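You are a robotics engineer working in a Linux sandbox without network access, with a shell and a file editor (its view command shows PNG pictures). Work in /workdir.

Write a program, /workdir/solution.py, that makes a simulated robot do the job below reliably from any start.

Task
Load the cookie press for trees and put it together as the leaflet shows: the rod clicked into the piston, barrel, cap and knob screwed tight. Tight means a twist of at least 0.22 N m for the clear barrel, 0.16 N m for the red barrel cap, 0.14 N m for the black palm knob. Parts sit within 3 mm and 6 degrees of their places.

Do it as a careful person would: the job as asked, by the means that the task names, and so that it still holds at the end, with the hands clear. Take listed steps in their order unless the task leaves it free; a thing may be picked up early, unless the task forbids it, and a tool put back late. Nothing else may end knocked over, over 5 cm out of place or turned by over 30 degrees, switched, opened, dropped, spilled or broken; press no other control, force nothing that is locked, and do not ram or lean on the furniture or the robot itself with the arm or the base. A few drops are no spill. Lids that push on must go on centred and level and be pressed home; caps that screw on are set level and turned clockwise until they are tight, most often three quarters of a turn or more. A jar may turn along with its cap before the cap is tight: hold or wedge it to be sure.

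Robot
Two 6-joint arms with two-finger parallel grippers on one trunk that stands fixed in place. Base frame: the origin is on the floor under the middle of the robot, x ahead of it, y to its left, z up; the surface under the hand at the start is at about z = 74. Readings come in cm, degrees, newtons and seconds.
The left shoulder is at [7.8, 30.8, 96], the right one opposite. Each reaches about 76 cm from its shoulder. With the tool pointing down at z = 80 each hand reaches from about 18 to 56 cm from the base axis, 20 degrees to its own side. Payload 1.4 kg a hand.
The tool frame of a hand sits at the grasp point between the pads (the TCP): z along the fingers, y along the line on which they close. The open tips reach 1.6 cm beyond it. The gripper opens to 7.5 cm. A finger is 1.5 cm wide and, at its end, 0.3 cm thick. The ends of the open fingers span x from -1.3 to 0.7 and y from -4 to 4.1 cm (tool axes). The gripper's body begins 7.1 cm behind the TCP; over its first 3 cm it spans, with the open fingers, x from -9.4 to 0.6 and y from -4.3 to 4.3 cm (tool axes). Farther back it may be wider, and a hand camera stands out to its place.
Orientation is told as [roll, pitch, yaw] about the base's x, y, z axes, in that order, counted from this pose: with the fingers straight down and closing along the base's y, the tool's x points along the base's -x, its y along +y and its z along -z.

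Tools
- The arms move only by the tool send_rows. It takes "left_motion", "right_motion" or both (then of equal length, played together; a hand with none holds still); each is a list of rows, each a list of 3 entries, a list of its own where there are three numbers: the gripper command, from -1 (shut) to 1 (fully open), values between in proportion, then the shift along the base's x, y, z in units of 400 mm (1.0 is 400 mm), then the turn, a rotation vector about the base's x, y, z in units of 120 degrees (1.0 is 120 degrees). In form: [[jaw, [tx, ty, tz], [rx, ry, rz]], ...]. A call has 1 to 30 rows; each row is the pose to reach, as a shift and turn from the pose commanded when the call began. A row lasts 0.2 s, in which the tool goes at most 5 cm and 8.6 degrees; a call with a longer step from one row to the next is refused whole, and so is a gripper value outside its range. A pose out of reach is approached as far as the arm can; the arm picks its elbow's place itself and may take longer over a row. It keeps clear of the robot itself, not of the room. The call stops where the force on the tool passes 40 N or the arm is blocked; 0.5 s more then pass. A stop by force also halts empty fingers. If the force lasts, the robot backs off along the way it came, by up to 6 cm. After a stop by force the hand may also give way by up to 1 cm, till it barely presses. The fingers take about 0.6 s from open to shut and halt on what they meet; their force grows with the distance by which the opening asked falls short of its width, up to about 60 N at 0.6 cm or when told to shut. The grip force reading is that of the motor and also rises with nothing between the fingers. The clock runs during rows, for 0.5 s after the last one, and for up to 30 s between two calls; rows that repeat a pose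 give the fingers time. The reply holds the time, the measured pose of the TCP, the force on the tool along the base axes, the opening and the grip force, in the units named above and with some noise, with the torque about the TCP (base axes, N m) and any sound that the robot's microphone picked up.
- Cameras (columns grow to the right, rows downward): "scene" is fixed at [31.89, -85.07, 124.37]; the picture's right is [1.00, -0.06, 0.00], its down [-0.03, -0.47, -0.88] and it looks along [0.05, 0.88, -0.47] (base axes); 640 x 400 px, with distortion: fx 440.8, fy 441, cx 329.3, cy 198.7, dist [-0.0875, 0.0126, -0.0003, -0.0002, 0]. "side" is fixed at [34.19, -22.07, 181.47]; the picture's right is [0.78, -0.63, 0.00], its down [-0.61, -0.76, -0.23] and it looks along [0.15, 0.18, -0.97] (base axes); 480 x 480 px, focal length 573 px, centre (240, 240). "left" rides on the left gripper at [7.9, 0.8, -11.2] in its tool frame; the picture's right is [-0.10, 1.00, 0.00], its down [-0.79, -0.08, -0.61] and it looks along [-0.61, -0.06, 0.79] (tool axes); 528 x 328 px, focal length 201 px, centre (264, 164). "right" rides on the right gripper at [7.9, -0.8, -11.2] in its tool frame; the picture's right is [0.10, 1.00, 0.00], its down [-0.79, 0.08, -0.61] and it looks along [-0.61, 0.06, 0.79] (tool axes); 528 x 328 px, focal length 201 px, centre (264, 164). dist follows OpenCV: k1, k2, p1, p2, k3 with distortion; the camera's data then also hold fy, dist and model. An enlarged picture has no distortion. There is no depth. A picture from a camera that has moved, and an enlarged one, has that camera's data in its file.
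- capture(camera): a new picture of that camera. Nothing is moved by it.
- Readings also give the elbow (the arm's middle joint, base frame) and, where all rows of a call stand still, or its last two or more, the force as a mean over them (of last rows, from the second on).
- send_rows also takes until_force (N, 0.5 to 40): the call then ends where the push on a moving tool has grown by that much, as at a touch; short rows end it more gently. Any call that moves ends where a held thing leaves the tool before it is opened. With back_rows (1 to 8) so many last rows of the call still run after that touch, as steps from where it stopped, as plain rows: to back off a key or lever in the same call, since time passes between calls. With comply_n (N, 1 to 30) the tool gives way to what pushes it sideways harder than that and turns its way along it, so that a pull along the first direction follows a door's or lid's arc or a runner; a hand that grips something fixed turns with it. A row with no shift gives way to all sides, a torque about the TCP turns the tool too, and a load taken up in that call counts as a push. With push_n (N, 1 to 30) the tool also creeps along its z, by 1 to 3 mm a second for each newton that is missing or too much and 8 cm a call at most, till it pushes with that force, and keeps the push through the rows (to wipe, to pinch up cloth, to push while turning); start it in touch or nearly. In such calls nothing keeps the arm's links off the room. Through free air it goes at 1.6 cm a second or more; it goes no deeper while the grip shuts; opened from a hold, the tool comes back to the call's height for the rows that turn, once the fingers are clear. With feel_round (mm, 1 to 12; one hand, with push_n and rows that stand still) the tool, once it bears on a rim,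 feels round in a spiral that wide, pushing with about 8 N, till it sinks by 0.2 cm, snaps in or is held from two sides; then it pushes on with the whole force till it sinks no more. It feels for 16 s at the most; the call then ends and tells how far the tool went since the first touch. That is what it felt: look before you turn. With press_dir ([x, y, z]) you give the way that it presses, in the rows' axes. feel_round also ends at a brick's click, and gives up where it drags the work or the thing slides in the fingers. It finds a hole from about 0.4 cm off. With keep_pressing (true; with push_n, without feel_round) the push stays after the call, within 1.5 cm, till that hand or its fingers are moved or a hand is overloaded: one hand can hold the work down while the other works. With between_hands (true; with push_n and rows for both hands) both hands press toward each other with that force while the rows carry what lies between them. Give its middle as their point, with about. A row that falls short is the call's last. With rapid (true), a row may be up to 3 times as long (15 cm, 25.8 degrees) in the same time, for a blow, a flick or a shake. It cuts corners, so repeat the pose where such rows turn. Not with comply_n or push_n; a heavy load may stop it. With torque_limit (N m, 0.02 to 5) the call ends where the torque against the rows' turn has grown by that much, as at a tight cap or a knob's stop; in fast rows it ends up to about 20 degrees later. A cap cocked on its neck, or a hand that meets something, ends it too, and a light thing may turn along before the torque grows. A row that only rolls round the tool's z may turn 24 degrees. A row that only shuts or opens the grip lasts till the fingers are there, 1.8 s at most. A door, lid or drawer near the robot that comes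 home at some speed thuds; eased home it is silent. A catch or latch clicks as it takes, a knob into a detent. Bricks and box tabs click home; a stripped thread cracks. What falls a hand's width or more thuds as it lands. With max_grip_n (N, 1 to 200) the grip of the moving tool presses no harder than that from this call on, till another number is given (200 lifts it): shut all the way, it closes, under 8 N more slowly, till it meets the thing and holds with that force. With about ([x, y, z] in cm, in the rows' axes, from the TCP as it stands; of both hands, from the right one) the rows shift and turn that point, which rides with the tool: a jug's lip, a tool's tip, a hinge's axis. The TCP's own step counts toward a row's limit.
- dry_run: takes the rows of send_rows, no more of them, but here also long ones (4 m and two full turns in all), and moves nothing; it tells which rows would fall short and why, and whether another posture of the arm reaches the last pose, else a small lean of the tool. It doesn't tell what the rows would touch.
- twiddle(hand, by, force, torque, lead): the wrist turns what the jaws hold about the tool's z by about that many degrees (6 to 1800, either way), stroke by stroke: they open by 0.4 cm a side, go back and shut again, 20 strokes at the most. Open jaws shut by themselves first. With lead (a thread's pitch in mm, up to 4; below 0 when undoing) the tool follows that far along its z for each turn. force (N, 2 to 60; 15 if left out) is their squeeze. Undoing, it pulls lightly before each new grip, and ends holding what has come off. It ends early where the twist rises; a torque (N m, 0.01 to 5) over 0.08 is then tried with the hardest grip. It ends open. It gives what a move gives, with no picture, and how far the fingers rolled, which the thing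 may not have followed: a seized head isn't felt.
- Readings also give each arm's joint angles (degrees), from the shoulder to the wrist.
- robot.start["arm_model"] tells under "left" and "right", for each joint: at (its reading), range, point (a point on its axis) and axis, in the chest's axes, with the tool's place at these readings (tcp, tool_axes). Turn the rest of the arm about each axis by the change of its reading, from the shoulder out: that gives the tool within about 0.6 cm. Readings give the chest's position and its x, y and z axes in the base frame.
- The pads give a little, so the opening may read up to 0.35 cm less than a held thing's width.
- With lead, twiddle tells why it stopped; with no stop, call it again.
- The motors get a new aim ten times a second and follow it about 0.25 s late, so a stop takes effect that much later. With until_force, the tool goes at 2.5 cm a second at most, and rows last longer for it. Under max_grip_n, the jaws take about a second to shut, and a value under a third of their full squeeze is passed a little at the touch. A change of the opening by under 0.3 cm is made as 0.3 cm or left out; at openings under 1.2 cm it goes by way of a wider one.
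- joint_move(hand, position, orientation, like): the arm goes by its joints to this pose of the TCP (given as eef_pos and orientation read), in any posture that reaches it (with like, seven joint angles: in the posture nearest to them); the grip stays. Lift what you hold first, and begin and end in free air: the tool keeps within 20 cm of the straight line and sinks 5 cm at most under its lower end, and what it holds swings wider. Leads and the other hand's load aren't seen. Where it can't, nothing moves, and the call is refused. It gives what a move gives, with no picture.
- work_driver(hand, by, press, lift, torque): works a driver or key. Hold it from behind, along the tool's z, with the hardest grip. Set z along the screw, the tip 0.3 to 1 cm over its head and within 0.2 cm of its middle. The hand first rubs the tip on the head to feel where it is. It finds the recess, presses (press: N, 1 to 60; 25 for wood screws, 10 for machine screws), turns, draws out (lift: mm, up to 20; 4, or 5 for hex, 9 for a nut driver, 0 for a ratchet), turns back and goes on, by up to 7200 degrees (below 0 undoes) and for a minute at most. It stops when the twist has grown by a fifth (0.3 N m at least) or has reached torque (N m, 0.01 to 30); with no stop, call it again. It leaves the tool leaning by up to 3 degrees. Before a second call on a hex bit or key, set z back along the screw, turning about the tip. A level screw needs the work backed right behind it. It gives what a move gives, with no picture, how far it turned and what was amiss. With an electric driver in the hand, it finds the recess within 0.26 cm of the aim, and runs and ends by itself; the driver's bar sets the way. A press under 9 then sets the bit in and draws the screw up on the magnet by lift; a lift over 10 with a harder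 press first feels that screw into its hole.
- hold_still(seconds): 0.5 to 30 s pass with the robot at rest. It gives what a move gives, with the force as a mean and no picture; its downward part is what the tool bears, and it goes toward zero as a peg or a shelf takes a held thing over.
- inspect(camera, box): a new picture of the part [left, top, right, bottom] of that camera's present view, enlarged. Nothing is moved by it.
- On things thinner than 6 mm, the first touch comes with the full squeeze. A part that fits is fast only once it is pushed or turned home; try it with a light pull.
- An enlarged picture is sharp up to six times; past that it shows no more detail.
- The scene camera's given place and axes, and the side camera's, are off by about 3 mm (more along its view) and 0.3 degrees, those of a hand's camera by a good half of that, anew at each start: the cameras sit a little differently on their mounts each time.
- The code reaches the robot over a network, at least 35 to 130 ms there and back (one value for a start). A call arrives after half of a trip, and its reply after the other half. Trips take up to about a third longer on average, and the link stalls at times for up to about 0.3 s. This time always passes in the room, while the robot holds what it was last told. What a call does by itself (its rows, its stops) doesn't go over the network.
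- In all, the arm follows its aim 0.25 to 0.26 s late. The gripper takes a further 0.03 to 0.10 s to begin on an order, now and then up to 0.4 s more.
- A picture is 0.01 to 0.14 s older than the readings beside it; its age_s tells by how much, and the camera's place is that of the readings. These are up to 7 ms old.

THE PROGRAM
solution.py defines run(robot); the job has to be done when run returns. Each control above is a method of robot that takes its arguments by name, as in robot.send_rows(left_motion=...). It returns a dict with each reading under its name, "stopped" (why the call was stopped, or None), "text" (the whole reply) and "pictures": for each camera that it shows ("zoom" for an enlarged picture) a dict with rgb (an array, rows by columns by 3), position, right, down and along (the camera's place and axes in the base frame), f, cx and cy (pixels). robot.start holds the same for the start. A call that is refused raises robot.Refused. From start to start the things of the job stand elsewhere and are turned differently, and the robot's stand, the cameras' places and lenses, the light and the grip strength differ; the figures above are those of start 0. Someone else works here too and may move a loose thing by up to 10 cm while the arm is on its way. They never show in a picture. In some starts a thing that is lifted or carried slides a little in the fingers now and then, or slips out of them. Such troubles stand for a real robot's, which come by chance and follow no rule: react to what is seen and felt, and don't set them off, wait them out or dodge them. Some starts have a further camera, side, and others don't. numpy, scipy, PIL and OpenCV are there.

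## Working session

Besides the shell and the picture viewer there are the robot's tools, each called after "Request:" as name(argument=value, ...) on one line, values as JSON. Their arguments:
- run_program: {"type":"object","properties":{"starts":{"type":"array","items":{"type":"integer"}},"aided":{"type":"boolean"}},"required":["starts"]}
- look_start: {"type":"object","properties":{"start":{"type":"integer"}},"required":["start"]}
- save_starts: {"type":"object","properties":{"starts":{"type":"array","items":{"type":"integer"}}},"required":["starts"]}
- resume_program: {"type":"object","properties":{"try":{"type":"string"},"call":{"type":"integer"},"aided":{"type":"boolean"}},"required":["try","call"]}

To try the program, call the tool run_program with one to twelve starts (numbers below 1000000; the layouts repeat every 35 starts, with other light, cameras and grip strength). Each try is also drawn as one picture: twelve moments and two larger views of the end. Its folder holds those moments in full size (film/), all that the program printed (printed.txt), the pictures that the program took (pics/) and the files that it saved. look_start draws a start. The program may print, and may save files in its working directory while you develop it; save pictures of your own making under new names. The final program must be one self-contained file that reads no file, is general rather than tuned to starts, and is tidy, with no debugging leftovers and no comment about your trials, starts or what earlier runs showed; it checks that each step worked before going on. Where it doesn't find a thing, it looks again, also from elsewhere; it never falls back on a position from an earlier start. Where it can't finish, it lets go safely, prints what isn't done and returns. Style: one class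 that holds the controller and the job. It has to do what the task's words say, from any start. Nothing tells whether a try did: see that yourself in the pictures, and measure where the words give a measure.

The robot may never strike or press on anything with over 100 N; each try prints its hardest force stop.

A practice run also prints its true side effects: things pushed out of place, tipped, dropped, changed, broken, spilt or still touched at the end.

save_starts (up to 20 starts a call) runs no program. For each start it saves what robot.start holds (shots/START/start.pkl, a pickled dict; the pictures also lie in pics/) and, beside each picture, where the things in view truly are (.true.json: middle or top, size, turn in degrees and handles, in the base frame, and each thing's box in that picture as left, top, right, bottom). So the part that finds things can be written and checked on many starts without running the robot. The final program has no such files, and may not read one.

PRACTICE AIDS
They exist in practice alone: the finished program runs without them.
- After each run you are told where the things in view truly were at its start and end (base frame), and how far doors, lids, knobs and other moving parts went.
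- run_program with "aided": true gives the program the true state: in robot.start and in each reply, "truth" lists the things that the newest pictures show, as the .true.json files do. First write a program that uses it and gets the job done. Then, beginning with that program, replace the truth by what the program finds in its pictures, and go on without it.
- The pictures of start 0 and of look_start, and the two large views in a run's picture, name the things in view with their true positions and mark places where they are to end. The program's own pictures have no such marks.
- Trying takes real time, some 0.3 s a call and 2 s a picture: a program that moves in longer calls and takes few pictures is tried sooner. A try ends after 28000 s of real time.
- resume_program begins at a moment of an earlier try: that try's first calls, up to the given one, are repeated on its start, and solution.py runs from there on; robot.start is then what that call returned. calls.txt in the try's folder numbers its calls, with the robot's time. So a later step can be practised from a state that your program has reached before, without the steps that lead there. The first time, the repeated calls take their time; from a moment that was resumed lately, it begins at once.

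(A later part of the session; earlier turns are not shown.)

Request:
run_program(starts=[46,22,0,3,12,17,29,34], aided=true)

```text
start 46: the program ran to its end; ended at 151 s after 133 calls; force stops 0; side effects: none; picture: runs/051_start46/film.png
truly, at the start (base frame, cm): foot ring middle [41.4, 3.1, 75.3], turned -178.0 degrees; green tree disc middle [28.9, 20.8, 76.3], turned -90.0 degrees; dough log middle [45.9, 18.2, 78.5], turned 62.0 degrees; white piston middle [34.4, -27.9, 75.1], turned 119.0 degrees; orange stop collar middle [35.5, -36.8, 75.2], turned -84.0 degrees; clear barrel middle [29.9, -8.1, 76.6], turned -48.0 degrees; steel rod middle [45.0, -22.0, 80.1], turned -90.0 degrees; red barrel cap middle [22.1, -23.0, 75.0], turned 47.0 degrees; black palm knob middle [46.2, -16.9, 75.4], turned 94.0 degrees; pink heart disc middle [29.0, 12.5, 76.3], turned -90.0 degrees; yellow star disc middle [29.0, 29.5, 76.3], turned -90.0 degrees; white coaster middle [46.4, 20.9, 74.3], turned -97.0 degrees
truly, at the end (base frame, cm): foot ring middle [35.2, 2.2, 75.3], turned -148.0 degrees; green tree disc middle [35.2, 2.2, 75.3], turned -112.0 degrees; dough log middle [45.9, 18.2, 78.5], turned 62.0 degrees; white piston middle [34.4, -27.9, 75.1], turned 119.0 degrees; orange stop collar middle [35.5, -36.8, 75.2], turned -84.0 degrees; clear barrel middle [35.2, 2.2, 81.1], turned -123.0 degrees; steel rod middle [45.0, -22.0, 80.1], turned -90.0 degrees; red barrel cap middle [22.1, -23.0, 75.0], turned 47.0 degrees; black palm knob middle [46.2, -16.9, 75.4], turned 94.0 degrees; pink heart disc middle [29.0, 12.5, 76.3], turned -90.0 degrees; white coaster middle [46.4, 20.9, 74.3], turned -97.0 degrees; yellow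 star disc middle [29.0, 29.5, 76.3], turned -90.0 degrees; leaflet middle [72.3, -2.0, 87.3], turned -94.0 degrees
CRASH ged
    try: step(*a)
         ~~~~^^^^
  File "/workdir/press.py", line 2171, in screw_on
    self.run_down(hand, name, plan.arc)
    ~~~~~~~~~~~~~^^^^^^^^^^^^^^^^^^^^^^
  File "solution.py", line 6, in stop
    def stop(*a): raise Stop()
                  ^^^^^^^^^^^^
<run_path>.run.<locals>.Stop

start 22: the program ran to its end; ended at 197 s after 169 calls; force stops 0; side effects: none; picture: runs/051_start22/film.png
truly, at the start (base frame, cm): foot ring middle [22.0, -3.3, 75.3], turned 173.0 degrees; green tree disc middle [29.4, 20.7, 76.3], turned -90.0 degrees; dough log middle [53.9, 20.6, 77.8], turned -19.0 degrees; white piston middle [55.7, -6.8, 75.1], turned 72.0 degrees; orange stop collar middle [45.9, -42.1, 75.2], turned 164.0 degrees; clear barrel middle [41.2, 6.3, 76.6], turned 162.0 degrees; steel rod middle [45.0, -22.0, 80.1], turned -90.0 degrees; red barrel cap middle [25.7, -25.3, 75.0], turned -117.0 degrees; black palm knob middle [38.6, -23.0, 75.4], turned -148.0 degrees; pink heart disc middle [29.0, 12.5, 76.3], turned -90.0 degrees; yellow star disc middle [29.0, 29.5, 76.3], turned -90.0 degrees; white coaster middle [44.0, 25.0, 74.3], turned -90.0 degrees
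truly, at the end (base frame, cm): foot ring middle [29.4, -3.4, 75.3], turned 91.0 degrees; green tree disc middle [29.4, -3.4, 75.3], turned -119.0 degrees; dough log middle [53.9, 20.6, 77.8], turned -19.0 degrees; white piston middle [55.7, -6.8, 75.1], turned 72.0 degrees; orange stop collar middle [45.9, -42.1, 75.2], turned 164.0 degrees; clear barrel middle [29.4, -3.4, 81.1], turned -111.0 degrees; steel rod middle [45.0, -22.0, 80.1], turned -90.0 degrees; red barrel cap middle [25.7, -25.3, 75.0], turned -117.0 degrees; black palm knob middle [38.6, -23.0, 75.4], turned -148.0 degrees; pink heart disc middle [29.0, 12.5, 76.3], turned -90.0 degrees; yellow star disc middle [29.0, 29.5, 76.3], turned -90.0 degrees; white coaster middle [44.0, 25.0, 74.3], turned -90.0 degrees; leaflet middle [74.6, 0.4, 87.3], turned -90.0 degrees
Trouble with 'screw the barrel tight': the barrel has been moved
CRASH ged
    try: step(*a)
         ~~~~^^^^
  File "/workdir/press.py", line 2171, in screw_on
    self.run_down(hand, name, plan.arc)
    ~~~~~~~~~~~~~^^^^^^^^^^^^^^^^^^^^^^
  File "solution.py", line 6, in stop
    def stop(*a): raise Stop()
                  ^^^^^^^^^^^^
<run_path>.run.<locals>.Stop

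start 0: the program ran to its end; ended at 235 s after 210 calls; force stops 0; side effects: none; picture: runs/051_start0/film.png
truly, at the start (base frame, cm): foot ring middle [47.3, -2.7, 75.3], turned -17.0 degrees; green tree disc middle [39.0, 31.0, 76.3], turned -90.0 degrees; dough log middle [58.7, 9.8, 77.8], turned 96.0 degrees; white piston middle [39.5, 10.5, 75.1], turned 33.0 degrees; orange stop collar middle [33.0, -26.9, 75.2], turned 61.0 degrees; clear barrel middle [48.3, 10.8, 76.6], turned 106.0 degrees; steel rod middle [55.0, -12.0, 80.1], turned -90.0 degrees; red barrel cap middle [46.9, -37.3, 75.0], turned -166.0 degrees; black palm knob middle [49.4, -21.6, 75.4], turned 46.0 degrees; yellow star disc middle [39.0, 39.5, 76.3], turned -90.0 degrees; pink heart disc middle [39.0, 22.5, 76.3], turned -90.0 degrees; white coaster middle [54.0, 35.0, 74.3], turned -90.0 degrees
truly, at the end (base frame, cm): foot ring middle [31.0, -5.6, 75.3], turned -9.0 degrees; green tree disc middle [31.0, -5.5, 75.3], turned -155.0 degrees; dough log middle [58.7, 9.8, 77.8], turned 96.0 degrees; white piston middle [39.5, 10.5, 75.1], turned 33.0 degrees; orange stop collar middle [33.0, -26.9, 75.2], turned 61.0 degrees; clear barrel middle [31.0, -5.6, 81.1], turned -94.0 degrees; steel rod middle [55.0, -12.0, 80.1], turned -90.0 degrees; red barrel cap middle [46.9, -37.3, 75.0], turned -166.0 degrees; black palm knob middle [49.4, -21.6, 75.4], turned 46.0 degrees; pink heart disc middle [39.0, 22.5, 76.3], turned -90.0 degrees; yellow star disc middle [39.0, 39.5, 76.3], turned -90.0 degrees; white coaster middle [54.0, 35.0, 74.3], turned -90.0 degrees
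Trouble with 'screw the barrel tight': the barrel is the wrong way up
CRASH ged
    try: step(*a)
         ~~~~^^^^
  File "/workdir/press.py", line 2171, in screw_on
    self.run_down(hand, name, plan.arc)
    ~~~~~~~~~~~~~^^^^^^^^^^^^^^^^^^^^^^
  File "solution.py", line 6, in stop
    def stop(*a): raise Stop()
                  ^^^^^^^^^^^^
<run_path>.run.<locals>.Stop

start 3: the program ran to its end; ended at 274 s after 238 calls; force stops 0; side effects: none; picture: runs/051_start3/film.png
truly, at the start (base frame, cm): foot ring middle [60.2, -13.3, 75.3], turned 75.0 degrees; green tree disc middle [39.3, 40.4, 76.3], turned -88.0 degrees; dough log middle [44.6, 35.1, 76.6], turned 61.0 degrees; white piston middle [51.7, 13.9, 75.1], turned -17.0 degrees; orange stop collar middle [50.3, -13.9, 75.2], turned -33.0 degrees; clear barrel middle [30.8, 39.7, 76.6], turned -46.0 degrees; steel rod middle [55.0, -2.0, 80.1], turned -90.0 degrees; red barrel cap middle [46.5, -35.0, 75.0], turned -44.0 degrees; black palm knob middle [39.8, 10.2, 75.4], turned 120.0 degrees; yellow star disc middle [39.0, 49.5, 76.3], turned -90.0 degrees; pink heart disc middle [34.3, 30.1, 74.7], turned -107.0 degrees; white coaster middle [53.5, 37.9, 74.3], turned -84.0 degrees
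truly, at the end (base frame, cm): foot ring middle [32.5, -2.5, 75.3], turned 101.0 degrees; green tree disc middle [32.4, -2.4, 75.3], turned 146.0 degrees; dough log middle [44.6, 35.1, 76.6], turned 61.0 degrees; white piston middle [51.7, 13.9, 75.1], turned -17.0 degrees; orange stop collar middle [50.3, -13.9, 75.2], turned -33.0 degrees; clear barrel middle [32.5, -2.5, 81.1], turned 174.0 degrees; steel rod middle [55.0, -2.0, 80.1], turned -90.0 degrees; red barrel cap middle [46.5, -35.0, 75.0], turned -44.0 degrees; black palm knob middle [39.8, 10.2, 75.4], turned 120.0 degrees; pink heart disc middle [34.3, 30.1, 74.7], turned -107.0 degrees
Trouble with 'screw the barrel tight': the barrel is the wrong way up
CRASH ged
    try: step(*a)
         ~~~~^^^^
  File "/workdir/press.py", line 2171, in screw_on
    self.run_down(hand, name, plan.arc)
    ~~~~~~~~~~~~~^^^^^^^^^^^^^^^^^^^^^^
  File "solution.py", line 6, in stop
    def stop(*a): raise Stop()
                  ^^^^^^^^^^^^
<run_path>.run.<locals>.Stop

start 12: the program ran to its end; ended at 371 s after 242 calls; force stops 0; side effects: none; picture: runs/051_start12/film.png
truly, at the start (base frame, cm): foot ring middle [41.6, -1.7, 75.3], turned 114.0 degrees; green tree disc middle [63.6, 15.6, 76.3], turned -135.0 degrees; dough log middle [64.2, 28.1, 77.8], turned -65.0 degrees; white piston middle [58.8, -14.3, 75.1], turned 36.0 degrees; orange stop collar middle [40.8, -27.1, 75.2], turned 139.0 degrees; clear barrel middle [70.6, -4.3, 76.6], turned -82.0 degrees; steel rod middle [44.5, -26.2, 80.1], turned -135.0 degrees; red barrel cap middle [27.1, -32.4, 75.0], turned 151.0 degrees; black palm knob middle [29.8, -11.7, 75.4], turned 10.0 degrees; pink heart disc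 middle [57.6, 9.5, 76.3], turned -135.0 degrees; yellow star disc middle [69.7, 21.6, 76.3], turned -135.0 degrees
truly, at the end (base frame, cm): foot ring middle [34.4, -1.5, 75.3], turned 151.0 degrees; green tree disc middle [34.4, -1.6, 75.3], turned -173.0 degrees; dough log middle [64.2, 28.1, 77.8], turned -65.0 degrees; white piston middle [58.8, -14.3, 75.1], turned 36.0 degrees; orange stop collar middle [40.8, -27.1, 75.2], turned 139.0 degrees; clear barrel middle [77.2, -1.1, 76.6], turned 18.0 degrees; steel rod middle [44.5, -26.2, 80.1], turned -135.0 degrees; red barrel cap middle [27.1, -32.4, 75.0], turned 151.0 degrees; black palm knob middle [29.8, -11.7, 75.4], turned 10.0 degrees; pink heart disc middle [57.6, 9.5, 76.3], turned -135.0 degrees
Trouble with 'screw the barrel tight': the barrel slipped out of the left hand
Trouble with 'screw the barrel tight': the barrel has been moved
CRASH  self.note(self.robot.send_rows(**{hand + "_motion": rows}, **options))
              ~~~~~~~~~~~~~~~~~~~~^^^^^^^^^^^^^^^^^^^^^^^^^^^^^^^^^^^^^^^
  File "/workdir/dev.py", line 26, in call
    if time.time()-T0>60*LIMIT[0]: raise TimeUp()
                                   ^^^^^^^^^^^^^^
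dev.TimeUp

start 17: the program ran to its end; ended at 155 s after 157 calls; force stops 0; side effects: none; picture: runs/051_start17/film.png
truly, at the start (base frame, cm): foot ring middle [32.1, -25.9, 75.3], turned 93.0 degrees; green tree disc middle [34.0, 31.0, 76.3], turned -90.0 degrees; dough log middle [44.2, 19.8, 77.8], turned 131.0 degrees; white piston middle [38.5, 4.9, 75.1], turned -62.0 degrees; orange stop collar middle [41.7, -12.0, 75.2], turned 115.0 degrees; clear barrel middle [59.4, 30.2, 76.6], turned 117.0 degrees; steel rod middle [50.0, -12.0, 80.1], turned -90.0 degrees; red barrel cap middle [27.5, 5.4, 75.0], turned 48.0 degrees; black palm knob middle [33.6, -9.5, 75.4], turned -134.0 degrees; pink heart disc middle [34.0, 22.5, 76.3], turned -90.0 degrees; yellow star disc middle [34.0, 39.5, 76.3], turned -90.0 degrees; white coaster middle [49.0, 35.0, 74.3], turned -90.0 degrees
truly, at the end (base frame, cm): foot ring middle [29.4, -3.1, 75.3], turned 102.0 degrees; green tree disc middle [29.5, -3.1, 75.3], turned -149.0 degrees; dough log middle [44.2, 19.8, 77.8], turned 131.0 degrees; white piston middle [38.5, 4.9, 75.1], turned -62.0 degrees; orange stop collar middle [41.7, -12.0, 75.2], turned 115.0 degrees; clear barrel middle [29.4, -3.1, 81.1], turned 97.0 degrees; steel rod middle [50.0, -12.0, 80.1], turned -90.0 degrees; red barrel cap middle [27.5, 5.4, 75.0], turned 48.0 degrees; black palm knob middle [33.6, -9.5, 75.4], turned -134.0 degrees; pink heart disc middle [34.0, 22.5, 76.3], turned -90.0 degrees; leaflet middle [70.0, -6.1, 87.3], turned -85.0 degrees; yellow star disc middle [34.0, 39.5, 76.3], turned -90.0 degrees; white coaster middle [49.0, 35.0, 74.3], turned -90.0 degrees
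Trouble with 'stand the foot ring up': the ring is not where it was
CRASH ged
    try: step(*a)
         ~~~~^^^^
  File "/workdir/press.py", line 2171, in screw_on
    self.run_down(hand, name, plan.arc)
    ~~~~~~~~~~~~~^^^^^^^^^^^^^^^^^^^^^^
  File "solution.py", line 6, in stop
    def stop(*a): raise Stop()
                  ^^^^^^^^^^^^
<run_path>.run.<locals>.Stop

start 29: the program ran to its end; ended at 173 s after 166 calls; force stops 0; side effects: none; picture: runs/051_start29/film.png
truly, at the start (base frame, cm): foot ring middle [46.3, -0.7, 75.3], turned 20.0 degrees; green tree disc middle [34.0, 21.0, 76.3], turned -90.0 degrees; dough log middle [49.5, 11.9, 77.8], turned 78.0 degrees; white piston middle [49.3, -26.8, 75.1], turned 81.0 degrees; orange stop collar middle [31.9, -28.5, 75.2], turned -35.0 degrees; clear barrel middle [37.8, -5.7, 76.6], turned 86.0 degrees; steel rod middle [50.0, -22.0, 80.1], turned -90.0 degrees; red barrel cap middle [26.0, -47.4, 75.0], turned -155.0 degrees; black palm knob middle [35.3, -40.9, 75.4], turned -167.0 degrees; yellow star disc middle [34.0, 29.5, 76.3], turned -90.0 degrees; white coaster middle [49.0, 25.0, 74.3], turned -90.0 degrees; pink heart disc middle [34.0, 12.5, 76.3], turned -90.0 degrees
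truly, at the end (base frame, cm): foot ring middle [30.0, 3.0, 75.3], turned 133.0 degrees; green tree disc middle [30.0, 3.1, 75.3], turned -112.0 degrees; dough log middle [49.5, 11.9, 77.8], turned 78.0 degrees; white piston middle [49.3, -26.8, 75.1], turned 81.0 degrees; orange stop collar middle [31.9, -28.5, 75.2], turned -35.0 degrees; clear barrel middle [30.0, 3.0, 81.1], turned -96.0 degrees; steel rod middle [50.0, -22.0, 80.1], turned -90.0 degrees; red barrel cap middle [26.0, -47.4, 75.0], turned -155.0 degrees; black palm knob middle [35.3, -40.9, 75.4], turned -167.0 degrees; pink heart disc middle [34.0, 12.5, 76.3], turned -90.0 degrees; yellow star disc middle [34.0, 29.5, 76.3], turned -90.0 degrees; white coaster middle [49.0, 25.0, 74.3], turned -90.0 degrees
CRASH ged
    try: step(*a)
         ~~~~^^^^
  File "/workdir/press.py", line 2171, in screw_on
    self.run_down(hand, name, plan.arc)
    ~~~~~~~~~~~~~^^^^^^^^^^^^^^^^^^^^^^
  File "solution.py", line 6, in stop
    def stop(*a): raise Stop()
                  ^^^^^^^^^^^^
<run_path>.run.<locals>.Stop

start 34: the program ran to its end; ended at 206 s after 192 calls; force stops 0; side effects: none; picture: runs/051_start34/film.png
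truly, at the start (base frame, cm): foot ring middle [42.3, -22.6, 75.3], turned 47.0 degrees; green tree disc middle [34.0, 21.0, 76.3], turned -90.0 degrees; dough log middle [51.7, 4.1, 77.8], turned -177.0 degrees; white piston middle [50.6, -41.6, 75.1], turned -100.0 degrees; orange stop collar middle [31.5, -28.1, 75.2], turned 10.0 degrees; clear barrel middle [60.0, 0.0, 76.6], turned 89.0 degrees; steel rod middle [50.0, -22.0, 80.1], turned -90.0 degrees; red barrel cap middle [32.4, -52.4, 75.0], turned 88.0 degrees; black palm knob middle [45.0, -5.6, 75.4], turned -156.0 degrees; yellow star disc middle [34.0, 29.5, 76.3], turned -90.0 degrees; white coaster middle [49.0, 25.0, 74.3], turned -90.0 degrees; pink heart disc middle [34.0, 12.5, 76.3], turned -90.0 degrees
truly, at the end (base frame, cm): foot ring middle [28.4, -1.8, 75.3], turned 103.0 degrees; green tree disc middle [28.5, -1.8, 75.3], turned -118.0 degrees; dough log middle [51.7, 4.1, 77.8], turned -177.0 degrees; white piston middle [50.6, -41.6, 75.1], turned -100.0 degrees; orange stop collar middle [31.5, -28.1, 75.2], turned 10.0 degrees; clear barrel middle [28.4, -1.8, 81.1], turned -93.0 degrees; steel rod middle [50.0, -22.0, 80.1], turned -90.0 degrees; red barrel cap middle [32.4, -52.4, 75.0], turned 88.0 degrees; black palm knob middle [45.0, -5.6, 75.4], turned -156.0 degrees; pink heart disc middle [34.0, 12.5, 76.3], turned -90.0 degrees; yellow star disc middle [34.0, 29.5, 76.3], turned -90.0 degrees; white coaster middle [49.0, 25.0, 74.3], turned -90.0 degrees
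Trouble with 'screw the barrel tight': the barrel is the wrong way up
CRASH ged
    try: step(*a)
         ~~~~^^^^
  File "/workdir/press.py", line 2171, in screw_on
    self.run_down(hand, name, plan.arc)
    ~~~~~~~~~~~~~^^^^^^^^^^^^^^^^^^^^^^
  File "solution.py", line 6, in stop
    def stop(*a): raise Stop()
                  ^^^^^^^^^^^^
<run_path>.run.<locals>.Stop
```

```bash
cd /workdir && for d in runs/051_*; do echo == $d; grep -E "^(SOUND|ENDS|WIGGLE|TROUBLE)" $d/log.txt | cut -c1-200; done
```

```text
== runs/051_start0
SOUND miss -0.04 sigma 0.23 barrel c[32.95 -2.91 81.72] tilt 0.9 true [32.9, -3.2, 81.6] tilt 179 yaw -127.0 ring c[31.97 -4.43 75.38] tilt 0.1 true [31.8, -4.2, 75.3] tilt 0 yaw -3.0
SOUNDED barrel c[32.94 -2.92 81.68] tilt 0.9 true [32.9, -3.2, 81.6] tilt 179 yaw -127.0 ring c[31.97 -4.44 75.38] tilt 0.1 true [31.8, -4.2, 75.3] tilt 0 yaw -3.0
WIGGLE barrel h 2.48
WIGGLED True h 1.52
ENDS h 1.51 barrel c[31.71 -4.85 80.49] tilt 1.4 true [31.6, -4.9, 80.5] tilt 179 yaw -126.0
TROUBLE the barrel is the wrong way up | mind_ends:2115 < mind_ends:113 < set_on_thread:2123 < screw_on:2159
SOUND miss -0.00 sigma 0.17 barrel c[31.62 -4.14 81.65] tilt 0.1 true [31.6, -4.1, 81.6] tilt 1 yaw -93.0 ring c[31.13 -5.44 75.35] tilt 0.1 true [31.1, -5.3, 75.3] tilt 0 yaw -8.0
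SOUNDED barrel c[31.62 -4.14 81.64] tilt 0.1 true [31.6, -4.1, 81.6] tilt 1 yaw -93.0 ring c[31.13 -5.44 75.35] tilt 0.1 true [31.1, -5.3, 75.3] tilt 0 yaw -8.0
ENDS h 2.04 barrel c[31.11 -5.83 81.14] tilt 0.1 true [31.0, -5.7, 81.2] tilt 1 yaw -94.0
== runs/051_start12
TROUBLE the barrel slipped out of the left hand | mind_load:1135 < play:1104 < play:121 < follow:1149 < glide:1157 < shift:1160 < lift:1573 < take:1566 < take:95 < fetch:1733 < fetch:126 < insert:1836
TROUBLE the barrel has been moved | take:1551 < take:95 < fetch:1733 < fetch:126 < insert:1836 < set_on_thread:2118 < screw_on:2159
== runs/051_start17
TROUBLE the ring is not where it was | check:1518 < take:1559 < take:95 < fetch:1733 < fetch:126 < place_ring:2199
SOUND miss 0.41 sigma 0.20 barrel c[29.23 -4.07 81.22] tilt 1.6 true [30.0, -4.6, 81.6] tilt 0 yaw 98.0 ring c[29.   -3.12 75.34] tilt 0.1 true [29.6, -3.2, 75.3] tilt 0 yaw 102.0
SOUNDED barrel c[29.38 -4.32 81.61] tilt 0.9 true [30.0, -4.6, 81.6] tilt 0 yaw 98.0 ring c[29.01 -3.12 75.34] tilt 0.1 true [29.6, -3.2, 75.3] tilt 0 yaw 102.0
ENDS h 2.09 barrel c[28.88 -2.99 81.16] tilt 0.3 true [29.4, -3.1, 81.1] tilt 0 yaw 97.0
== runs/051_start22
TROUBLE the barrel has been moved | take:1551 < take:95 < fetch:1733 < fetch:126 < insert:1836 < set_on_thread:2118 < screw_on:2159
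SOUND miss 0.04 sigma 0.19 barrel c[28.74 -4.72 81.61] tilt 0.4 true [29.5, -4.6, 81.6] tilt 2 yaw -111.0 ring c[28.96 -3.29 75.35] tilt 0.2 true [29.4, -3.0, 75.3] tilt 0 yaw 91.0
SOUNDED barrel c[28.75 -4.74 81.64] tilt 0.4 true [29.5, -4.6, 81.6] tilt 2 yaw -111.0 ring c[28.96 -3.29 75.35] tilt 0.2 true [29.4, -3.0, 75.3] tilt 0 yaw 91.0
ENDS h 2.07 barrel c[28.77 -3.45 81.11] tilt 1.1 true [29.2, -3.2, 81.1] tilt 1 yaw -111.0
== runs/051_start29
SOUND miss -0.14 sigma 0.28 barrel c[29.91  4.06 81.83] tilt 1.6 true [30.3, 4.0, 81.6] tilt 1 yaw -97.0 ring c[29.39  2.4  75.39] tilt 0.1 true [29.8, 2.7, 75.3] tilt 0 yaw 133.0
SOUNDED barrel c[29.89  4.03 81.71] tilt 1.5 true [30.3, 4.0, 81.6] tilt 1 yaw -97.0 ring c[29.4   2.37 75.41] tilt 0.1 true [29.8, 2.7, 75.3] tilt 0 yaw 133.0
ENDS h 1.99 barrel c[29.42  2.41 81.02] tilt 0.9 true [29.9, 2.6, 81.1] tilt 0 yaw -96.0
== runs/051_start3
SOUND miss -0.25 sigma 0.24 barrel c[32.04 -4.34 81.89] tilt 1.2 true [32.8, -4.3, 81.6] tilt 178 yaw 120.0 ring c[30.95 -2.96 75.35] tilt 0.4 true [31.8, -3.1, 75.3] tilt 0 yaw 105.0
SOUNDED barrel c[31.97 -4.23 81.65] tilt 0.8 true [32.8, -4.3, 81.6] tilt 178 yaw 120.0 ring c[30.95 -2.95 75.35] tilt 0.4 true [31.8, -3.1, 75.3] tilt 0 yaw 105.0
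WIGGLE barrel h 2.43
WIGGLED True h 1.51
ENDS h 1.44 barrel c[31.36 -2.19 80.45] tilt 0.6 true [32.0, -2.5, 80.5] tilt 179 yaw 118.0
TROUBLE the barrel is the wrong way up | mind_ends:2115 < mind_ends:113 < set_on_thread:2123 < screw_on:2159
SOUND miss -0.08 sigma 0.20 barrel c[32.2  -3.34 81.68] tilt 1.8 true [33.3, -3.6, 81.6] tilt 3 yaw 176.0 ring c[30.99 -2.2  75.31] tilt 0.2 true [32.1, -2.4, 75.3] tilt 0 yaw 99.0
SOUNDED barrel c[32.17 -3.31 81.63] tilt 1.7 true [33.3, -3.6, 81.6] tilt 3 yaw 176.0 ring c[31.02 -2.15 75.33] tilt 0.2 true [32.1, -2.4, 75.3] tilt 0 yaw 99.0
WIGGLE barrel h 2.43
WIGGLED True h 2.08
ENDS h 1.99 barrel c[31.48 -2.24 81.07] tilt 0.5 true [32.5, -2.5, 81.1] tilt 0 yaw 174.0
== runs/051_start34
SOUND miss -0.13 sigma 0.18 barrel c[29.79  0.4  81.8 ] tilt 0.1 true [29.4, -0.2, 81.6] tilt 180 yaw -120.0 ring c[29.17 -1.02 75.38] tilt 0.2 true [29.1, -1.3, 75.3] tilt 0 yaw 99.0
SOUNDED barrel c[29.73  0.32 81.68] tilt 0.2 true [29.4, -0.2, 81.6] tilt 180 yaw -120.0 ring c[29.16 -1.03 75.38] tilt 0.2 true [29.1, -1.3, 75.3] tilt 0 yaw 99.0
ENDS h 1.53 barrel c[29.   -1.27 80.6 ] tilt 0.3 true [28.7, -1.7, 80.5] tilt 179 yaw -120.0
TROUBLE the barrel is the wrong way up | mind_ends:2115 < mind_ends:113 < set_on_thread:2123 < screw_on:2159
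SOUND miss -0.11 sigma 0.13 barrel c[28.82 -0.11 81.76] tilt 0.9 true [28.1, -0.6, 81.6] tilt 1 yaw -93.0 ring c[29.07 -1.5  75.36] tilt 0.2 true [28.5, -1.9, 75.3] tilt 0 yaw 103.0
SOUNDED barrel c[28.79 -0.17 81.67] tilt 0.7 true [28.1, -0.6, 81.6] tilt 1 yaw -93.0 ring c[29.07 -1.5  75.36] tilt 0.2 true [28.5, -1.9, 75.3] tilt 0 yaw 103.0
ENDS h 2.01 barrel c[28.99 -1.55 81.05] tilt 0.8 true [28.4, -2.0, 81.1] tilt 1 yaw -93.0
== runs/051_start46
SOUND miss -0.48 sigma 0.27 barrel c[35.88  3.59 82.1 ] tilt 1.6 true [36.6, 3.6, 81.6] tilt 1 yaw -123.0 ring c[34.93  2.08 75.32] tilt 0.1 true [35.2, 2.2, 75.3] tilt 0 yaw -148.0
SOUNDED barrel c[35.8   3.32 81.64] tilt 0.9 true [36.6, 3.6, 81.6] tilt 1 yaw -123.0 ring c[34.92  2.08 75.32] tilt 0.1 true [35.2, 2.2, 75.3] tilt 0 yaw -148.0
ENDS h 2.03 barrel c[34.86  1.91 81.07] tilt 0.9 true [35.2, 2.1, 81.1] tilt 0 yaw -123.0
```

```bash
cd /workdir && awk '/STEP 3/{f=1} f' runs/051_start12/log.txt | grep -v STALE | cut -c1-210 | head -90
```

```text
STEP 3 screw the barrel tight t93 wall 4
  @84 scene leaflet sup 0.96 sur 3 m0.9 sh1.0 d[0.   0.11 0.  ] r[-0.05 -0.01 -0.02] leaflet c[ 80.65 -20.71  87.3 ] tilt 59.9 true [82.1, -22.7, 87.3] tilt 0 yaw -141.0 0.03s
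  @84 scene holder sup 0.95 sur 0 m1.0 sh1.0 d[-0.01 -0.01 -0.  ] r[-0.02  0.01  0.  ] holder c[ 44.31 -25.71  75.51] tilt 0.0 0.03s
  @84 scene dough sup 0.89 sur 0 m1.0 sh1.0 d[-0.   -0.01 -0.  ] r[-0.02  0.   -0.  ] dough c[64.21 28.6  77.83] tilt 0.1 true [64.2, 28.1, 77.8] tilt 0 yaw -65.0 0.03s
  @84 scene heart sup 0.87 sur 0 m1.0 sh1.0 d[-0.    0.01 -0.  ] r[-0.05  0.01  0.02] heart c[57.58 10.08 76.35] tilt 0.3 true [57.6, 9.5, 76.3] tilt 0 yaw -135.0 0.03s
  @84 scene star sup 0.86 sur 1 m1.0 sh1.0 d[ 0.03  0.01 -0.01] r[-0.03 -0.02  0.03] star c[69.68 22.05 76.33] tilt 0.2 true [69.7, 21.6, 76.3] tilt 0 yaw -135.0 0.03s
  @84 scene coaster sup 0.75 sur 0 m1.0 sh1.0 d[-0.02 -0.02 -0.  ] r[-0.02  0.   -0.  ] coaster c[77.02  8.19 74.39] tilt 0.1 true [77.1, 7.8, 74.3] tilt 0 yaw -135.0 0.07s
  @84 scene barrel sup 0.73 sur 1 m1.0 sh1.0 d[ 0.03  0.02 -0.01] r[-0.06 -0.01  0.02] barrel c[70.52 -3.97 76.55] tilt 90.0 true [70.6, -4.3, 76.6] tilt 90 yaw -82.0 0.03s
  @84 scene piston sup 0.71 sur 0 m1.0 sh1.0 d[-0.   -0.01  0.  ] r[-0.01 -0.    0.01] piston c[ 58.66 -13.86  75.11] tilt 0.1 true [58.8, -14.3, 75.1] tilt 0 yaw 36.0 0.03s
  @84 scene cap sup 0.72 sur 0 m1.0 sh0.9 d[-0.03  0.01 -0.  ] r[ 0.05 -0.   -0.03] cap c[ 26.77 -31.98  75.03] tilt 0.1 true [27.1, -32.4, 75.0] tilt 0 yaw 151.0 0.03s
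  @84 scene rod sup 0.78 sur 1 m1.0 sh0.8 d[-0.03  0.02 -0.  ] r[-0.02 -0.05  0.16] rod c[ 44.24 -25.74  80.07] tilt 0.2 true [44.5, -26.2, 80.1] tilt 0 yaw -135.0 0.03s
  @84 scene collar sup 0.71 sur 0 m1.0 sh0.7 d[ 0.01 -0.01 -0.  ] r[-0.01  0.   -0.  ] collar c[ 40.58 -26.74  75.19] tilt 0.0 true [40.8, -27.1, 75.2] tilt 0 yaw 139.0 0.03s
  @84 scene ring sup 0.67 sur 3 m1.0 sh0.8 d[ 0.09 -0.09 -0.  ] r[ 0.01 -0.14  0.  ] ring c[34.52 -1.08 75.35] tilt 0.2 true [34.4, -1.5, 75.3] tilt 0 yaw 151.0 0.03s
FETCH barrel
#85 t106 send l n13 j0.52 d[-7.83 37.51 25.85]  p [26.44, 37.21, 105.79] F [0.9, 0.6, 0.3] T [0.07, 0.02, 0.0] w 5.72 g 0.0  
#86 t112 send r n2 j-1.00 d[0. 0. 0.] {'max_grip_n': 8} p [26.82, -38.0, 106.1] F [0.2, -0.8, 0.6] T [0.01, 0.0, 0.05] w 0.0 g 0.0  
#87 t116 send r n17 j-1.00 d[ 44.71  34.02 -22.04]  p [71.11, -4.09, 84.37] F [-6.3, -3.0, 2.0] T [-0.01, 0.03, 0.03] w 0.0 g 0.0  
  @88 right barrel sup 0.66 sur 5 m1.0 sh0.6 d[-0.33 -0.24 -0.53] r[ 0.08  0.56 -0.77] barrel c[70.53 -3.97 76.55] tilt 90.0 true [70.6, -4.3, 76.6] tilt 90 yaw -82.0 0.07s
#89 t117 send r n4 j-1.00 d[ 0.37 -0.13 -3.88]  p [71.57, -4.12, 80.49] F [-2.7, -1.5, 0.6] T [-0.05, 0.07, 0.0] w 0.0 g 0.0  
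#90 t123 send r n23 j-1.00 d[-7.07 -1.6  -4.3 ]  p [67.03, -5.02, 80.52] F [2.0, 0.6, 3.4] T [0.0, -0.05, 0.05] w 0.0 g 0.0  
#91 t124 send r n4 j-1.00 d[2.48 0.77 4.54]  p [67.07, -4.99, 80.77] F [-2.1, -1.5, -0.1] T [0.04, -0.04, 0.02] w 0.0 g 0.1  
#92 t126 send r n4 j-1.00 d[-0.01 -0.04  3.98]  p [66.95, -5.12, 84.09] F [-0.8, -0.9, -0.6] T [0.0, 0.0, -0.01] w 0.0 g 0.0  
  @93 right barrel sup 0.47 sur 2 m1.0 sh0.8 REJECT d[-0.48  0.49 -0.28] r[0.41 0.44 2.98] barrel c[68.25 -4.29 76.55] tilt 90.0 true [66.2, -5.0, 76.6] tilt 90 yaw -172.0 0.08s
  @94 right barrel sup 0.44 sur 3 m1.0 sh0.8 REJECT d[-0.27  0.46 -0.31] r[0.7  0.48 4.53] barrel c[68.25 -4.29 76.55] tilt 90.0 true [66.2, -5.0, 76.6] tilt 90 yaw -172.0 0.07s
  @95 scene barrel sup 0.81 sur 4 m0.8 sh1.0 d[-2.17 -0.25  0.01] r[ 0.08 -0.05  0.15] barrel c[66.14 -4.52 76.57] tilt 89.9 true [66.2, -5.0, 76.6] tilt 90 yaw -172.0 0.09s
TAKE barrel left merit 3.1 tool z [ 0.45 -0.65 -0.61]
#96 t139 send r n16 j-1.00 d[-40.63 -33.27  21.57]  p [26.57, -38.48, 106.16] F [0.4, -0.7, -1.1] T [-0.01, -0.06, -0.02] w 0.0 g 0.0  
#97 t140 send l n2 j0.88 d[0. 0. 0.]  p [26.45, 37.19, 105.89] F [0.9, -0.6, 0.5] T [0.0, -0.01, -0.01] w 7.02 g 0.1  
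#98 t144 send l n16 j0.88 d[ 36.73 -39.7  -24.48]  p [63.05, -2.46, 81.68] F [4.0, -2.2, -0.2] T [0.04, 0.05, -0.04] w 7.02 g 0.0  
  @99 left  barrel sup 0.81 sur 1 m0.5 sh1.0 d[ 0.01  0.08 -0.12] r[ 0.16 -0.01 -0.31] barrel c[66.16 -4.52 76.57] tilt 89.9 true [66.2, -5.0, 76.6] tilt 90 yaw -172.0 0.09s
  @99 left  cap sup 0.72 sur 2 m0.9 sh1.0 d[-0.04 -0.05  0.3 ] r[-0.23  0.37  0.04] cap c[ 26.85 -31.95  75.04] tilt 0.1 true [27.1, -32.4, 75.0] tilt 0 yaw 151.0 0.06s
  @99 left  leaflet sup 0.88 sur 8 m0.8 sh0.6 d[ 0.03  0.05 -0.17] r[ 0.43  0.31 -0.06] leaflet c[ 80.73 -20.65  87.3 ] tilt 59.8 true [82.1, -22.7, 87.3] tilt 0 yaw -141.0 0.02s
  @99 left  piston sup 0.95 sur 1 m1.0 sh0.4 d[ 0.06 -0.02  0.  ] r[-0.02 -0.   -0.02] piston c[ 58.76 -13.84  75.11] tilt 0.1 true [58.8, -14.3, 75.1] tilt 0 yaw 36.0 0.05s
  @100 left  barrel sup 0.79 sur 2 m0.5 sh1.0 d[ 0.04  0.05 -0.01] r[-0.13  0.21 -0.03] barrel c[66.21 -4.47 76.58] tilt 89.9 true [66.2, -5.0, 76.6] tilt 90 yaw -172.0 0.09s
  @101 scene barrel sup 0.81 sur 1 m0.8 sh1.0 d[-0.02  0.    0.01] r[ 0.06 -0.02  0.11] barrel c[66.19 -4.47 76.59] tilt 89.9 true [66.2, -5.0, 76.6] tilt 90 yaw -172.0 0.09s
#102 t147 send l n4 j0.88 d[ 2.14  0.06 -3.59]  p [65.14, -2.76, 78.31] F [6.6, -3.3, 0.5] T [0.03, 0.06, -0.03] w 7.02 g 0.0  
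  @103 left  barrel sup 0.71 sur 4 m0.5 sh1.0 d[ 0.13  0.23 -0.04] r[-0.05 -0.46  0.58] barrel c[66.18 -4.43 76.59] tilt 89.9 true [66.2, -5.0, 76.6] tilt 90 yaw -172.0 0.10s
#104 t148 send l n4 j0.88 d[ 0.74  0.52 -1.2 ]  p [65.91, -2.24, 76.95] F [6.5, -4.1, -0.6] T [0.0, 0.15, -0.03] w 7.02 g 0.0  
#105 t149 send l n2 j0.88 d[-0.09  0.16  0.15]  p [65.94, -2.11, 76.95] F [8.1, -3.3, -2.5] T [-0.04, 0.01, -0.03] w 7.02 g 0.2  
#106 t152 send l n2 j-1.00 d[0. 0. 0.] {'max_grip_n': 35} p [65.78, -1.9, 76.64] F [1.5, 0.4, 0.6] T [-0.01, -0.03, 0.0] w 5.05 g 29.7  
#107 t153 send l n4 j-1.00 d[0.01 0.01 4.99]  p [65.85, -1.78, 81.85] F [0.6, -0.1, 0.7] T [-0.03, 0.0, 0.03] w 2.94 g 0.2 stopped in row 4 (left hand): the held thing left the tool; the commanded pose is now t
#108 t155 hold r  {'seconds': 1} p [26.54, -38.49, 106.15] F [-0.5, 0.7, -0.4] T [0.01, 0.01, -0.01] w 0.0 g 0.1  
FORGET barrel lose
TROUBLE the barrel slipped out of the left hand | mind_load:1135 < play:1104 < play:121 < follow:1149 < glide:1157 < shift:1160 < lift:1573 < take:1566 < take:95 < fetch:1733 < fetch:126 < insert:1836 < set_on_
#109 t156 send l n2 j-0.33 d[0. 0. 0.]  p [65.83, -1.83, 81.91] F [-0.6, 1.3, 0.2] T [0.01, -0.01, 0.02] w 2.51 g 0.0  
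#110 t157 send r n2 j-0.33 d[0. 0. 0.]  p [26.55, -38.48, 106.15] F [-0.2, -0.1, -0.2] T [0.0, 0.01, -0.02] w 2.51 g 0.1  
  @111 left  piston sup 0.91 sur 1 m0.9 sh1.0 d[-0.01  0.09 -0.07] r[0.03 0.1  0.16] piston c[ 58.76 -13.84  75.11] tilt 0.1 true [58.8, -14.3, 75.1] tilt 0 yaw 36.0 0.07s
  @111 left  holder sup 0.94 sur 1 m0.9 sh1.0 d[-0.07  0.02  0.04] r[-0.12  0.07 -0.02] holder c[ 44.37 -25.67  75.51] tilt 0.1 0.03s
  @111 left  cap sup 0.72 sur 0 m1.0 sh1.0 d[-0.03  0.01  0.02] r[-0.07  0.07 -0.03] cap c[ 26.84 -31.93  75.04] tilt 0.2 true [27.1, -32.4, 75.0] tilt 0 yaw 151.0 0.03s
  @111 left  leaflet sup 0.77 sur 5 m0.9 sh0.5 d[ 0.04  0.19 -0.01] r[0.08 0.16 0.01] leaflet c[ 80.75 -20.59  87.3 ] tilt 59.8 true [82.1, -22.7, 87.3] tilt 0 yaw -141.0 0.02s
  @111 left  collar sup 0.80 sur 1 m1.0 sh0.6 d[-0.04 -0.01  0.02] r[-0.02  0.01 -0.02] collar c[ 40.64 -26.71  75.2 ] tilt 0.0 true [40.8, -27.1, 75.2] tilt 0 yaw 139.0 0.03s
  @114 right star sup 0.92 sur 1 m0.2 sh1.0 d[-0.01 -0.38 -0.51] r[-0.33  0.15 -0.01] star c[69.76 22.06 76.33] tilt 0.2 true [69.7, 21.6, 76.3] tilt 0 yaw -135.0 0.09s
  @114 right holder sup 0.79 sur 3 m0.8 sh0.9 d[ 0.25 -0.11  0.15] r[-0.26 -0.3   0.4 ] holder c[ 44.41 -25.64  75.51] tilt 0.0 0.08s
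  @114 right heart sup 0.69 sur 2 m0.9 sh1.0 d[ 0.06 -0.05  0.01] r[ 0.05  0.02 -0.08] heart c[57.7  10.06 76.35] tilt 0.3 true [57.6, 9.5, 76.3] tilt 0 yaw -135.0 0.03s
  @114 right piston sup 0.65 sur 2 m1.0 sh1.0 d[0.03 0.07 0.03] r[-0.03 -0.08  0.01] piston c[ 58.8  -13.8   75.12] tilt 0.1 true [58.8, -14.3, 75.1] tilt 0 yaw 36.0 0.03s
  @114 right collar sup 0.65 sur 2 m0.9 sh1.0 d[ 0.08  0.11 -0.  ] r[-0.01 -0.05  0.02] collar c[ 40.7  -26.62  75.21] tilt 0.1 true [40.8, -27.1, 75.2] tilt 0 yaw 139.0 0.03s
  @114 right rod sup 0.72 sur 3 m1.0 sh0.8 d[ 0.05 -0.02  0.  ] r[-0.02  0.01  1.38] rod c[ 44.37 -25.72  80.07] tilt 0.2 true [44.5, -26.2, 80.1] tilt 0 yaw -135.0 0.03s
  @114 right ring sup 0.58 sur 7 m1.0 sh0.8 d[-0.25 -0.15 -0.02] r[-0.14  0.05  0.03] ring c[34.4  -1.19 75.3 ] tilt 0.2 true [34.4, -1.5, 75.3] tilt 0 yaw 151.0 0.03s
  @114 right dough sup 0.83 sur 2 m0.8 sh0.6 d[0.02 0.05 0.05] r[ 0.1   0.05 -0.02] dough c[64.32 28.67 77.84] tilt 0.1 true [64.2, 28.1, 77.8] tilt 0 yaw -65.0 0.03s
  @114 right leaflet sup 0.88 sur 4 m0.9 sh0.5 d[-0.02 -0.09 -0.11] r[0.06 0.17 0.06] leaflet c[ 80.74 -20.61  87.29] tilt 59.8 true [82.1, -22.7, 87.3] tilt 0 yaw -141.0 0.03s
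  @117 scene leaflet sup 0.97 sur 1 m0.9 sh0.9 d[0.02 0.05 0.  ] r[-0.02 -0.03  0.01] leaflet c[ 80.76 -20.58  87.29] tilt 59.8 true [82.1, -22.7, 87.3] tilt 0 yaw -141.0 0.03s
  @117 scene dough sup 0.89 sur 0 m1.0 sh1.0 d[-0.   -0.03  0.  ] r[-0.01  0.   -0.01] dough c[64.31 28.64 77.84] tilt 0.0 true [64.2, 28.1, 77.8] tilt 0 yaw -65.0 0.03s
  @117 scene heart sup 0.87 sur 1 m1.0 sh1.0 d[-0.04  0.03 -0.  ] r[-0.05  0.02  0.03] heart c[57.68 10.09 76.35] tilt 0.3 true [57.6, 9.5, 76.3] tilt 0 yaw -135.0 0.03s
  @117 scene star sup 0.87 sur 1 m1.0 sh1.0 d[ 0.03  0.03 -0.  ] r[-0.02 -0.02  0.01] star c[69.78 22.07 76.32] tilt 0.2 true [69.7, 21.6, 76.3] tilt 0 yaw -135.0 0.08s
  @117 scene knob sup 0.76 sur 0 m1.0 sh1.0 d[ 0.02  0.02 -0.  ] r[ 0.02 -0.02 -0.02] knob c[ 29.69 -11.18  75.45] tilt 0.1 true [29.8, -11.7, 75.4] tilt 0 yaw 10.0 0.03s
  @117 scene cap sup 0.71 sur 0 m1.0 sh1.0 d[ 0. -0. -0.] r[ 0.04 -0.01 -0.03] cap c[ 26.91 -31.86  75.03] tilt 0.2 true [27.1, -32.4, 75.0] tilt 0 yaw 151.0 0.03s
  @117 scene coaster sup 0.68 sur 21 m1.0 sh1.0 d[ 0.09  0.28 -0.01] r[-0.04 -0.    0.16] coaster c[77.22  8.48 74.38] tilt 0.1 true [77.2, 8.3, 74.3] tilt 0 yaw -134.0 0.07s
  @117 scene ring sup 0.66 sur 2 m1.0 sh0.9 d[-0.01 -0.06  0.01] r[-0.03 -0.05  0.  ] ring c[34.38 -1.29 75.31] tilt 0.3 true [34.4, -1.5, 75.3] tilt 0 yaw 151.0 0.02s
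  @117 scene holder sup 0.95 sur 1 m1.0 sh0.6 d[ 0.02 -0.03  0.  ] r[-0.01  0.01  0.01] holder c[ 44.44 -25.63  75.51] tilt 0.0 0.02s
  @117 scene collar sup 0.71 sur 0 m1.0 sh0.7 d[ 0.   -0.02  0.  ] r[-0.01 -0.   -0.  ] collar c[ 40.75 -26.6   75.21] tilt 0.1 true [40.8, -27.1, 75.2] tilt 0 yaw 139.0 0.03s
  @117 scene piston sup 0.68 sur 1 m1.0 sh0.6 d[-0.02 -0.03  0.  ] r[ 0.   -0.01  0.01] piston c[ 58.81 -13.81  75.13] tilt 0.1 true [58.8, -14.3, 75.1] tilt 0 yaw 36.0 0.02s
#120 t171 send l n17 j-0.33 d[-39.73  38.95  23.79]  p [26.33, 37.18, 105.59] F [1.4, -0.1, 0.4] T [-0.05, -0.03, -0.02] w 2.51 g 0.1  
  @121 scene leaflet sup 0.97 sur 1 m0.9 sh1.0 d[0.   0.04 0.01] r[-0.02 -0.04  0.01] leaflet c[ 80.77 -20.57  87.29] tilt 59.8 true [82.1, -22.7, 87.3] tilt 0 yaw -141.0 0.03s
  @121 scene holder sup 0.94 sur 0 m1.0 sh1.0 d[-0.01 -0.01 -0.  ] r[-0.01  0.01 -0.01] holder c[ 44.43 -25.64  75.51] tilt 0.1 0.03s
  @121 scene dough sup 0.89 sur 0 m1.0 sh1.0 d[-0.   -0.01 -0.  ] r[-0.01  0.   -0.01] dough c[64.3  28.63 77.84] tilt 0.0 true [64.2, 28.1, 77.8] tilt 0 yaw -65.0 0.03s
  @121 scene heart sup 0.88 sur 0 m1.0 sh1.0 d[-0.01  0.01 -0.  ] r[-0.05  0.01  0.04] heart c[57.68 10.09 76.35] tilt 0.4 true [57.6, 9.5, 76.3] tilt 0 yaw -135.0 0.03s
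  @121 scene star sup 0.87 sur 0 m1.0 sh1.0 d[ 0.01  0.   -0.  ] r[-0.02 -0.02 -0.01] star c[69.79 22.08 76.32] tilt 0.2 true [69.7, 21.6, 76.3] tilt 0 yaw -135.0 0.03s
  @121 scene knob sup 0.77 sur 0 m1.0 sh1.0 d[-0.   -0.01 -0.  ] r[ 0.02 -0.02 -0.02] knob c[ 29.69 -11.19  75.45] tilt 0.2 true [29.8, -11.7, 75.4] tilt 0 yaw 10.0 0.03s
  @121 scene coaster sup 0.73 sur 5 m1.0 sh1.0 d[ 0.02  0.1  -0.  ] r[-0.01 -0.01  0.03] coaster c[77.24  8.56 74.38] tilt 0.0 true [77.2, 8.3, 74.3] tilt 0 yaw -134.0 0.08s
  @121 scene cap sup 0.72 sur 0 m1.0 sh1.0 d[ 0. -0. -0.] r[ 0.04 -0.01 -0.02] cap c[ 26.91 -31.87  75.03] tilt 0.1 true [27.1, -32.4, 75.0] tilt 0 yaw 151.0 0.03s
  @121 scene piston sup 0.71 sur 0 m1.0 sh1.0 d[-0.02  0.01 -0.  ] r[-0.01  0.    0.  ] piston c[ 58.79 -13.8   75.13] tilt 0.1 true [58.8, -14.3, 75.1] tilt 0 yaw 36.0 0.03s
  @121 scene ring sup 0.66 sur 1 m1.0 sh0.9 d[-0.   -0.03  0.  ] r[-0.04 -0.03  0.  ] ring c[34.37 -1.33 75.31] tilt 0.3 true [34.4, -1.5, 75.3] tilt 0 yaw 151.0 0.03s
  @121 scene rod sup 0.75 sur 1 m1.0 sh0.8 d[-0.07  0.01 -0.  ] r[-0.02 -0.04  0.15] rod c[ 44.34 -25.68  80.07] tilt 0.3 true [44.5, -26.2, 80.1] tilt 0 yaw -135.0 0.03s
  @121 scene collar sup 0.71 sur 0 m1.0 sh0.7 d[-0.   -0.01  0.  ] r[-0.01  0.01 -0.01] collar c[ 40.74 -26.61  75.21] tilt 0.1 true [40.8, -27.1, 75.2] tilt 0 yaw 139.0 0.03s
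#124 t177 send l n6 j-0.33 d[  0.54 -11.53  -5.56]  p [26.67, 25.5, 100.32] F [0.6, 0.5, 0.2] T [-0.03, 0.0, 0.0] w 2.51 g 0.1  
  @125 left  collar sup 0.90 sur 0 m1.0 sh1.0 d[-0.12 -0.02 -0.04] r[ 0.01  0.04 -0.08] collar c[ 40.74 -26.62  75.21] tilt 0.1 true [40.8, -27.1, 75.2] tilt 0 yaw 139.0 0.10s
  @125 left  knob sup 0.86 sur 1 m1.0 sh1.0 d[ 0.06  0.02 -0.03] r[ 0.   -0.1  -0.04] knob c[ 29.7  -11.19  75.45] tilt 0.1 true [29.8, -11.7, 75.4] tilt 0 yaw 10.0 0.03s
  @125 left  holder sup 0.89 sur 0 m0.9 sh1.0 d[ 0.   -0.01 -0.  ] r[-0.    0.03 -0.01] holder c[ 44.43 -25.66  75.51] tilt 0.1 0.03s
  @125 left  piston sup 0.76 sur 0 m1.0 sh1.0 d[-0.01 -0.01 -0.01] r[-0.02  0.03  0.02] piston c[ 58.78 -13.81  75.12] tilt 0.1 true [58.8, -14.3, 75.1] tilt 0 yaw 36.0 0.03s
  @125 left  ring sup 0.73 sur 1 m1.0 sh0.8 d[0.05 0.06 0.  ] r[ 0.03 -0.05 -0.04] ring c[34.4  -1.29 75.31] tilt 0.2 true [34.4, -1.5, 75.3] tilt 0 yaw 151.0 0.03s
```

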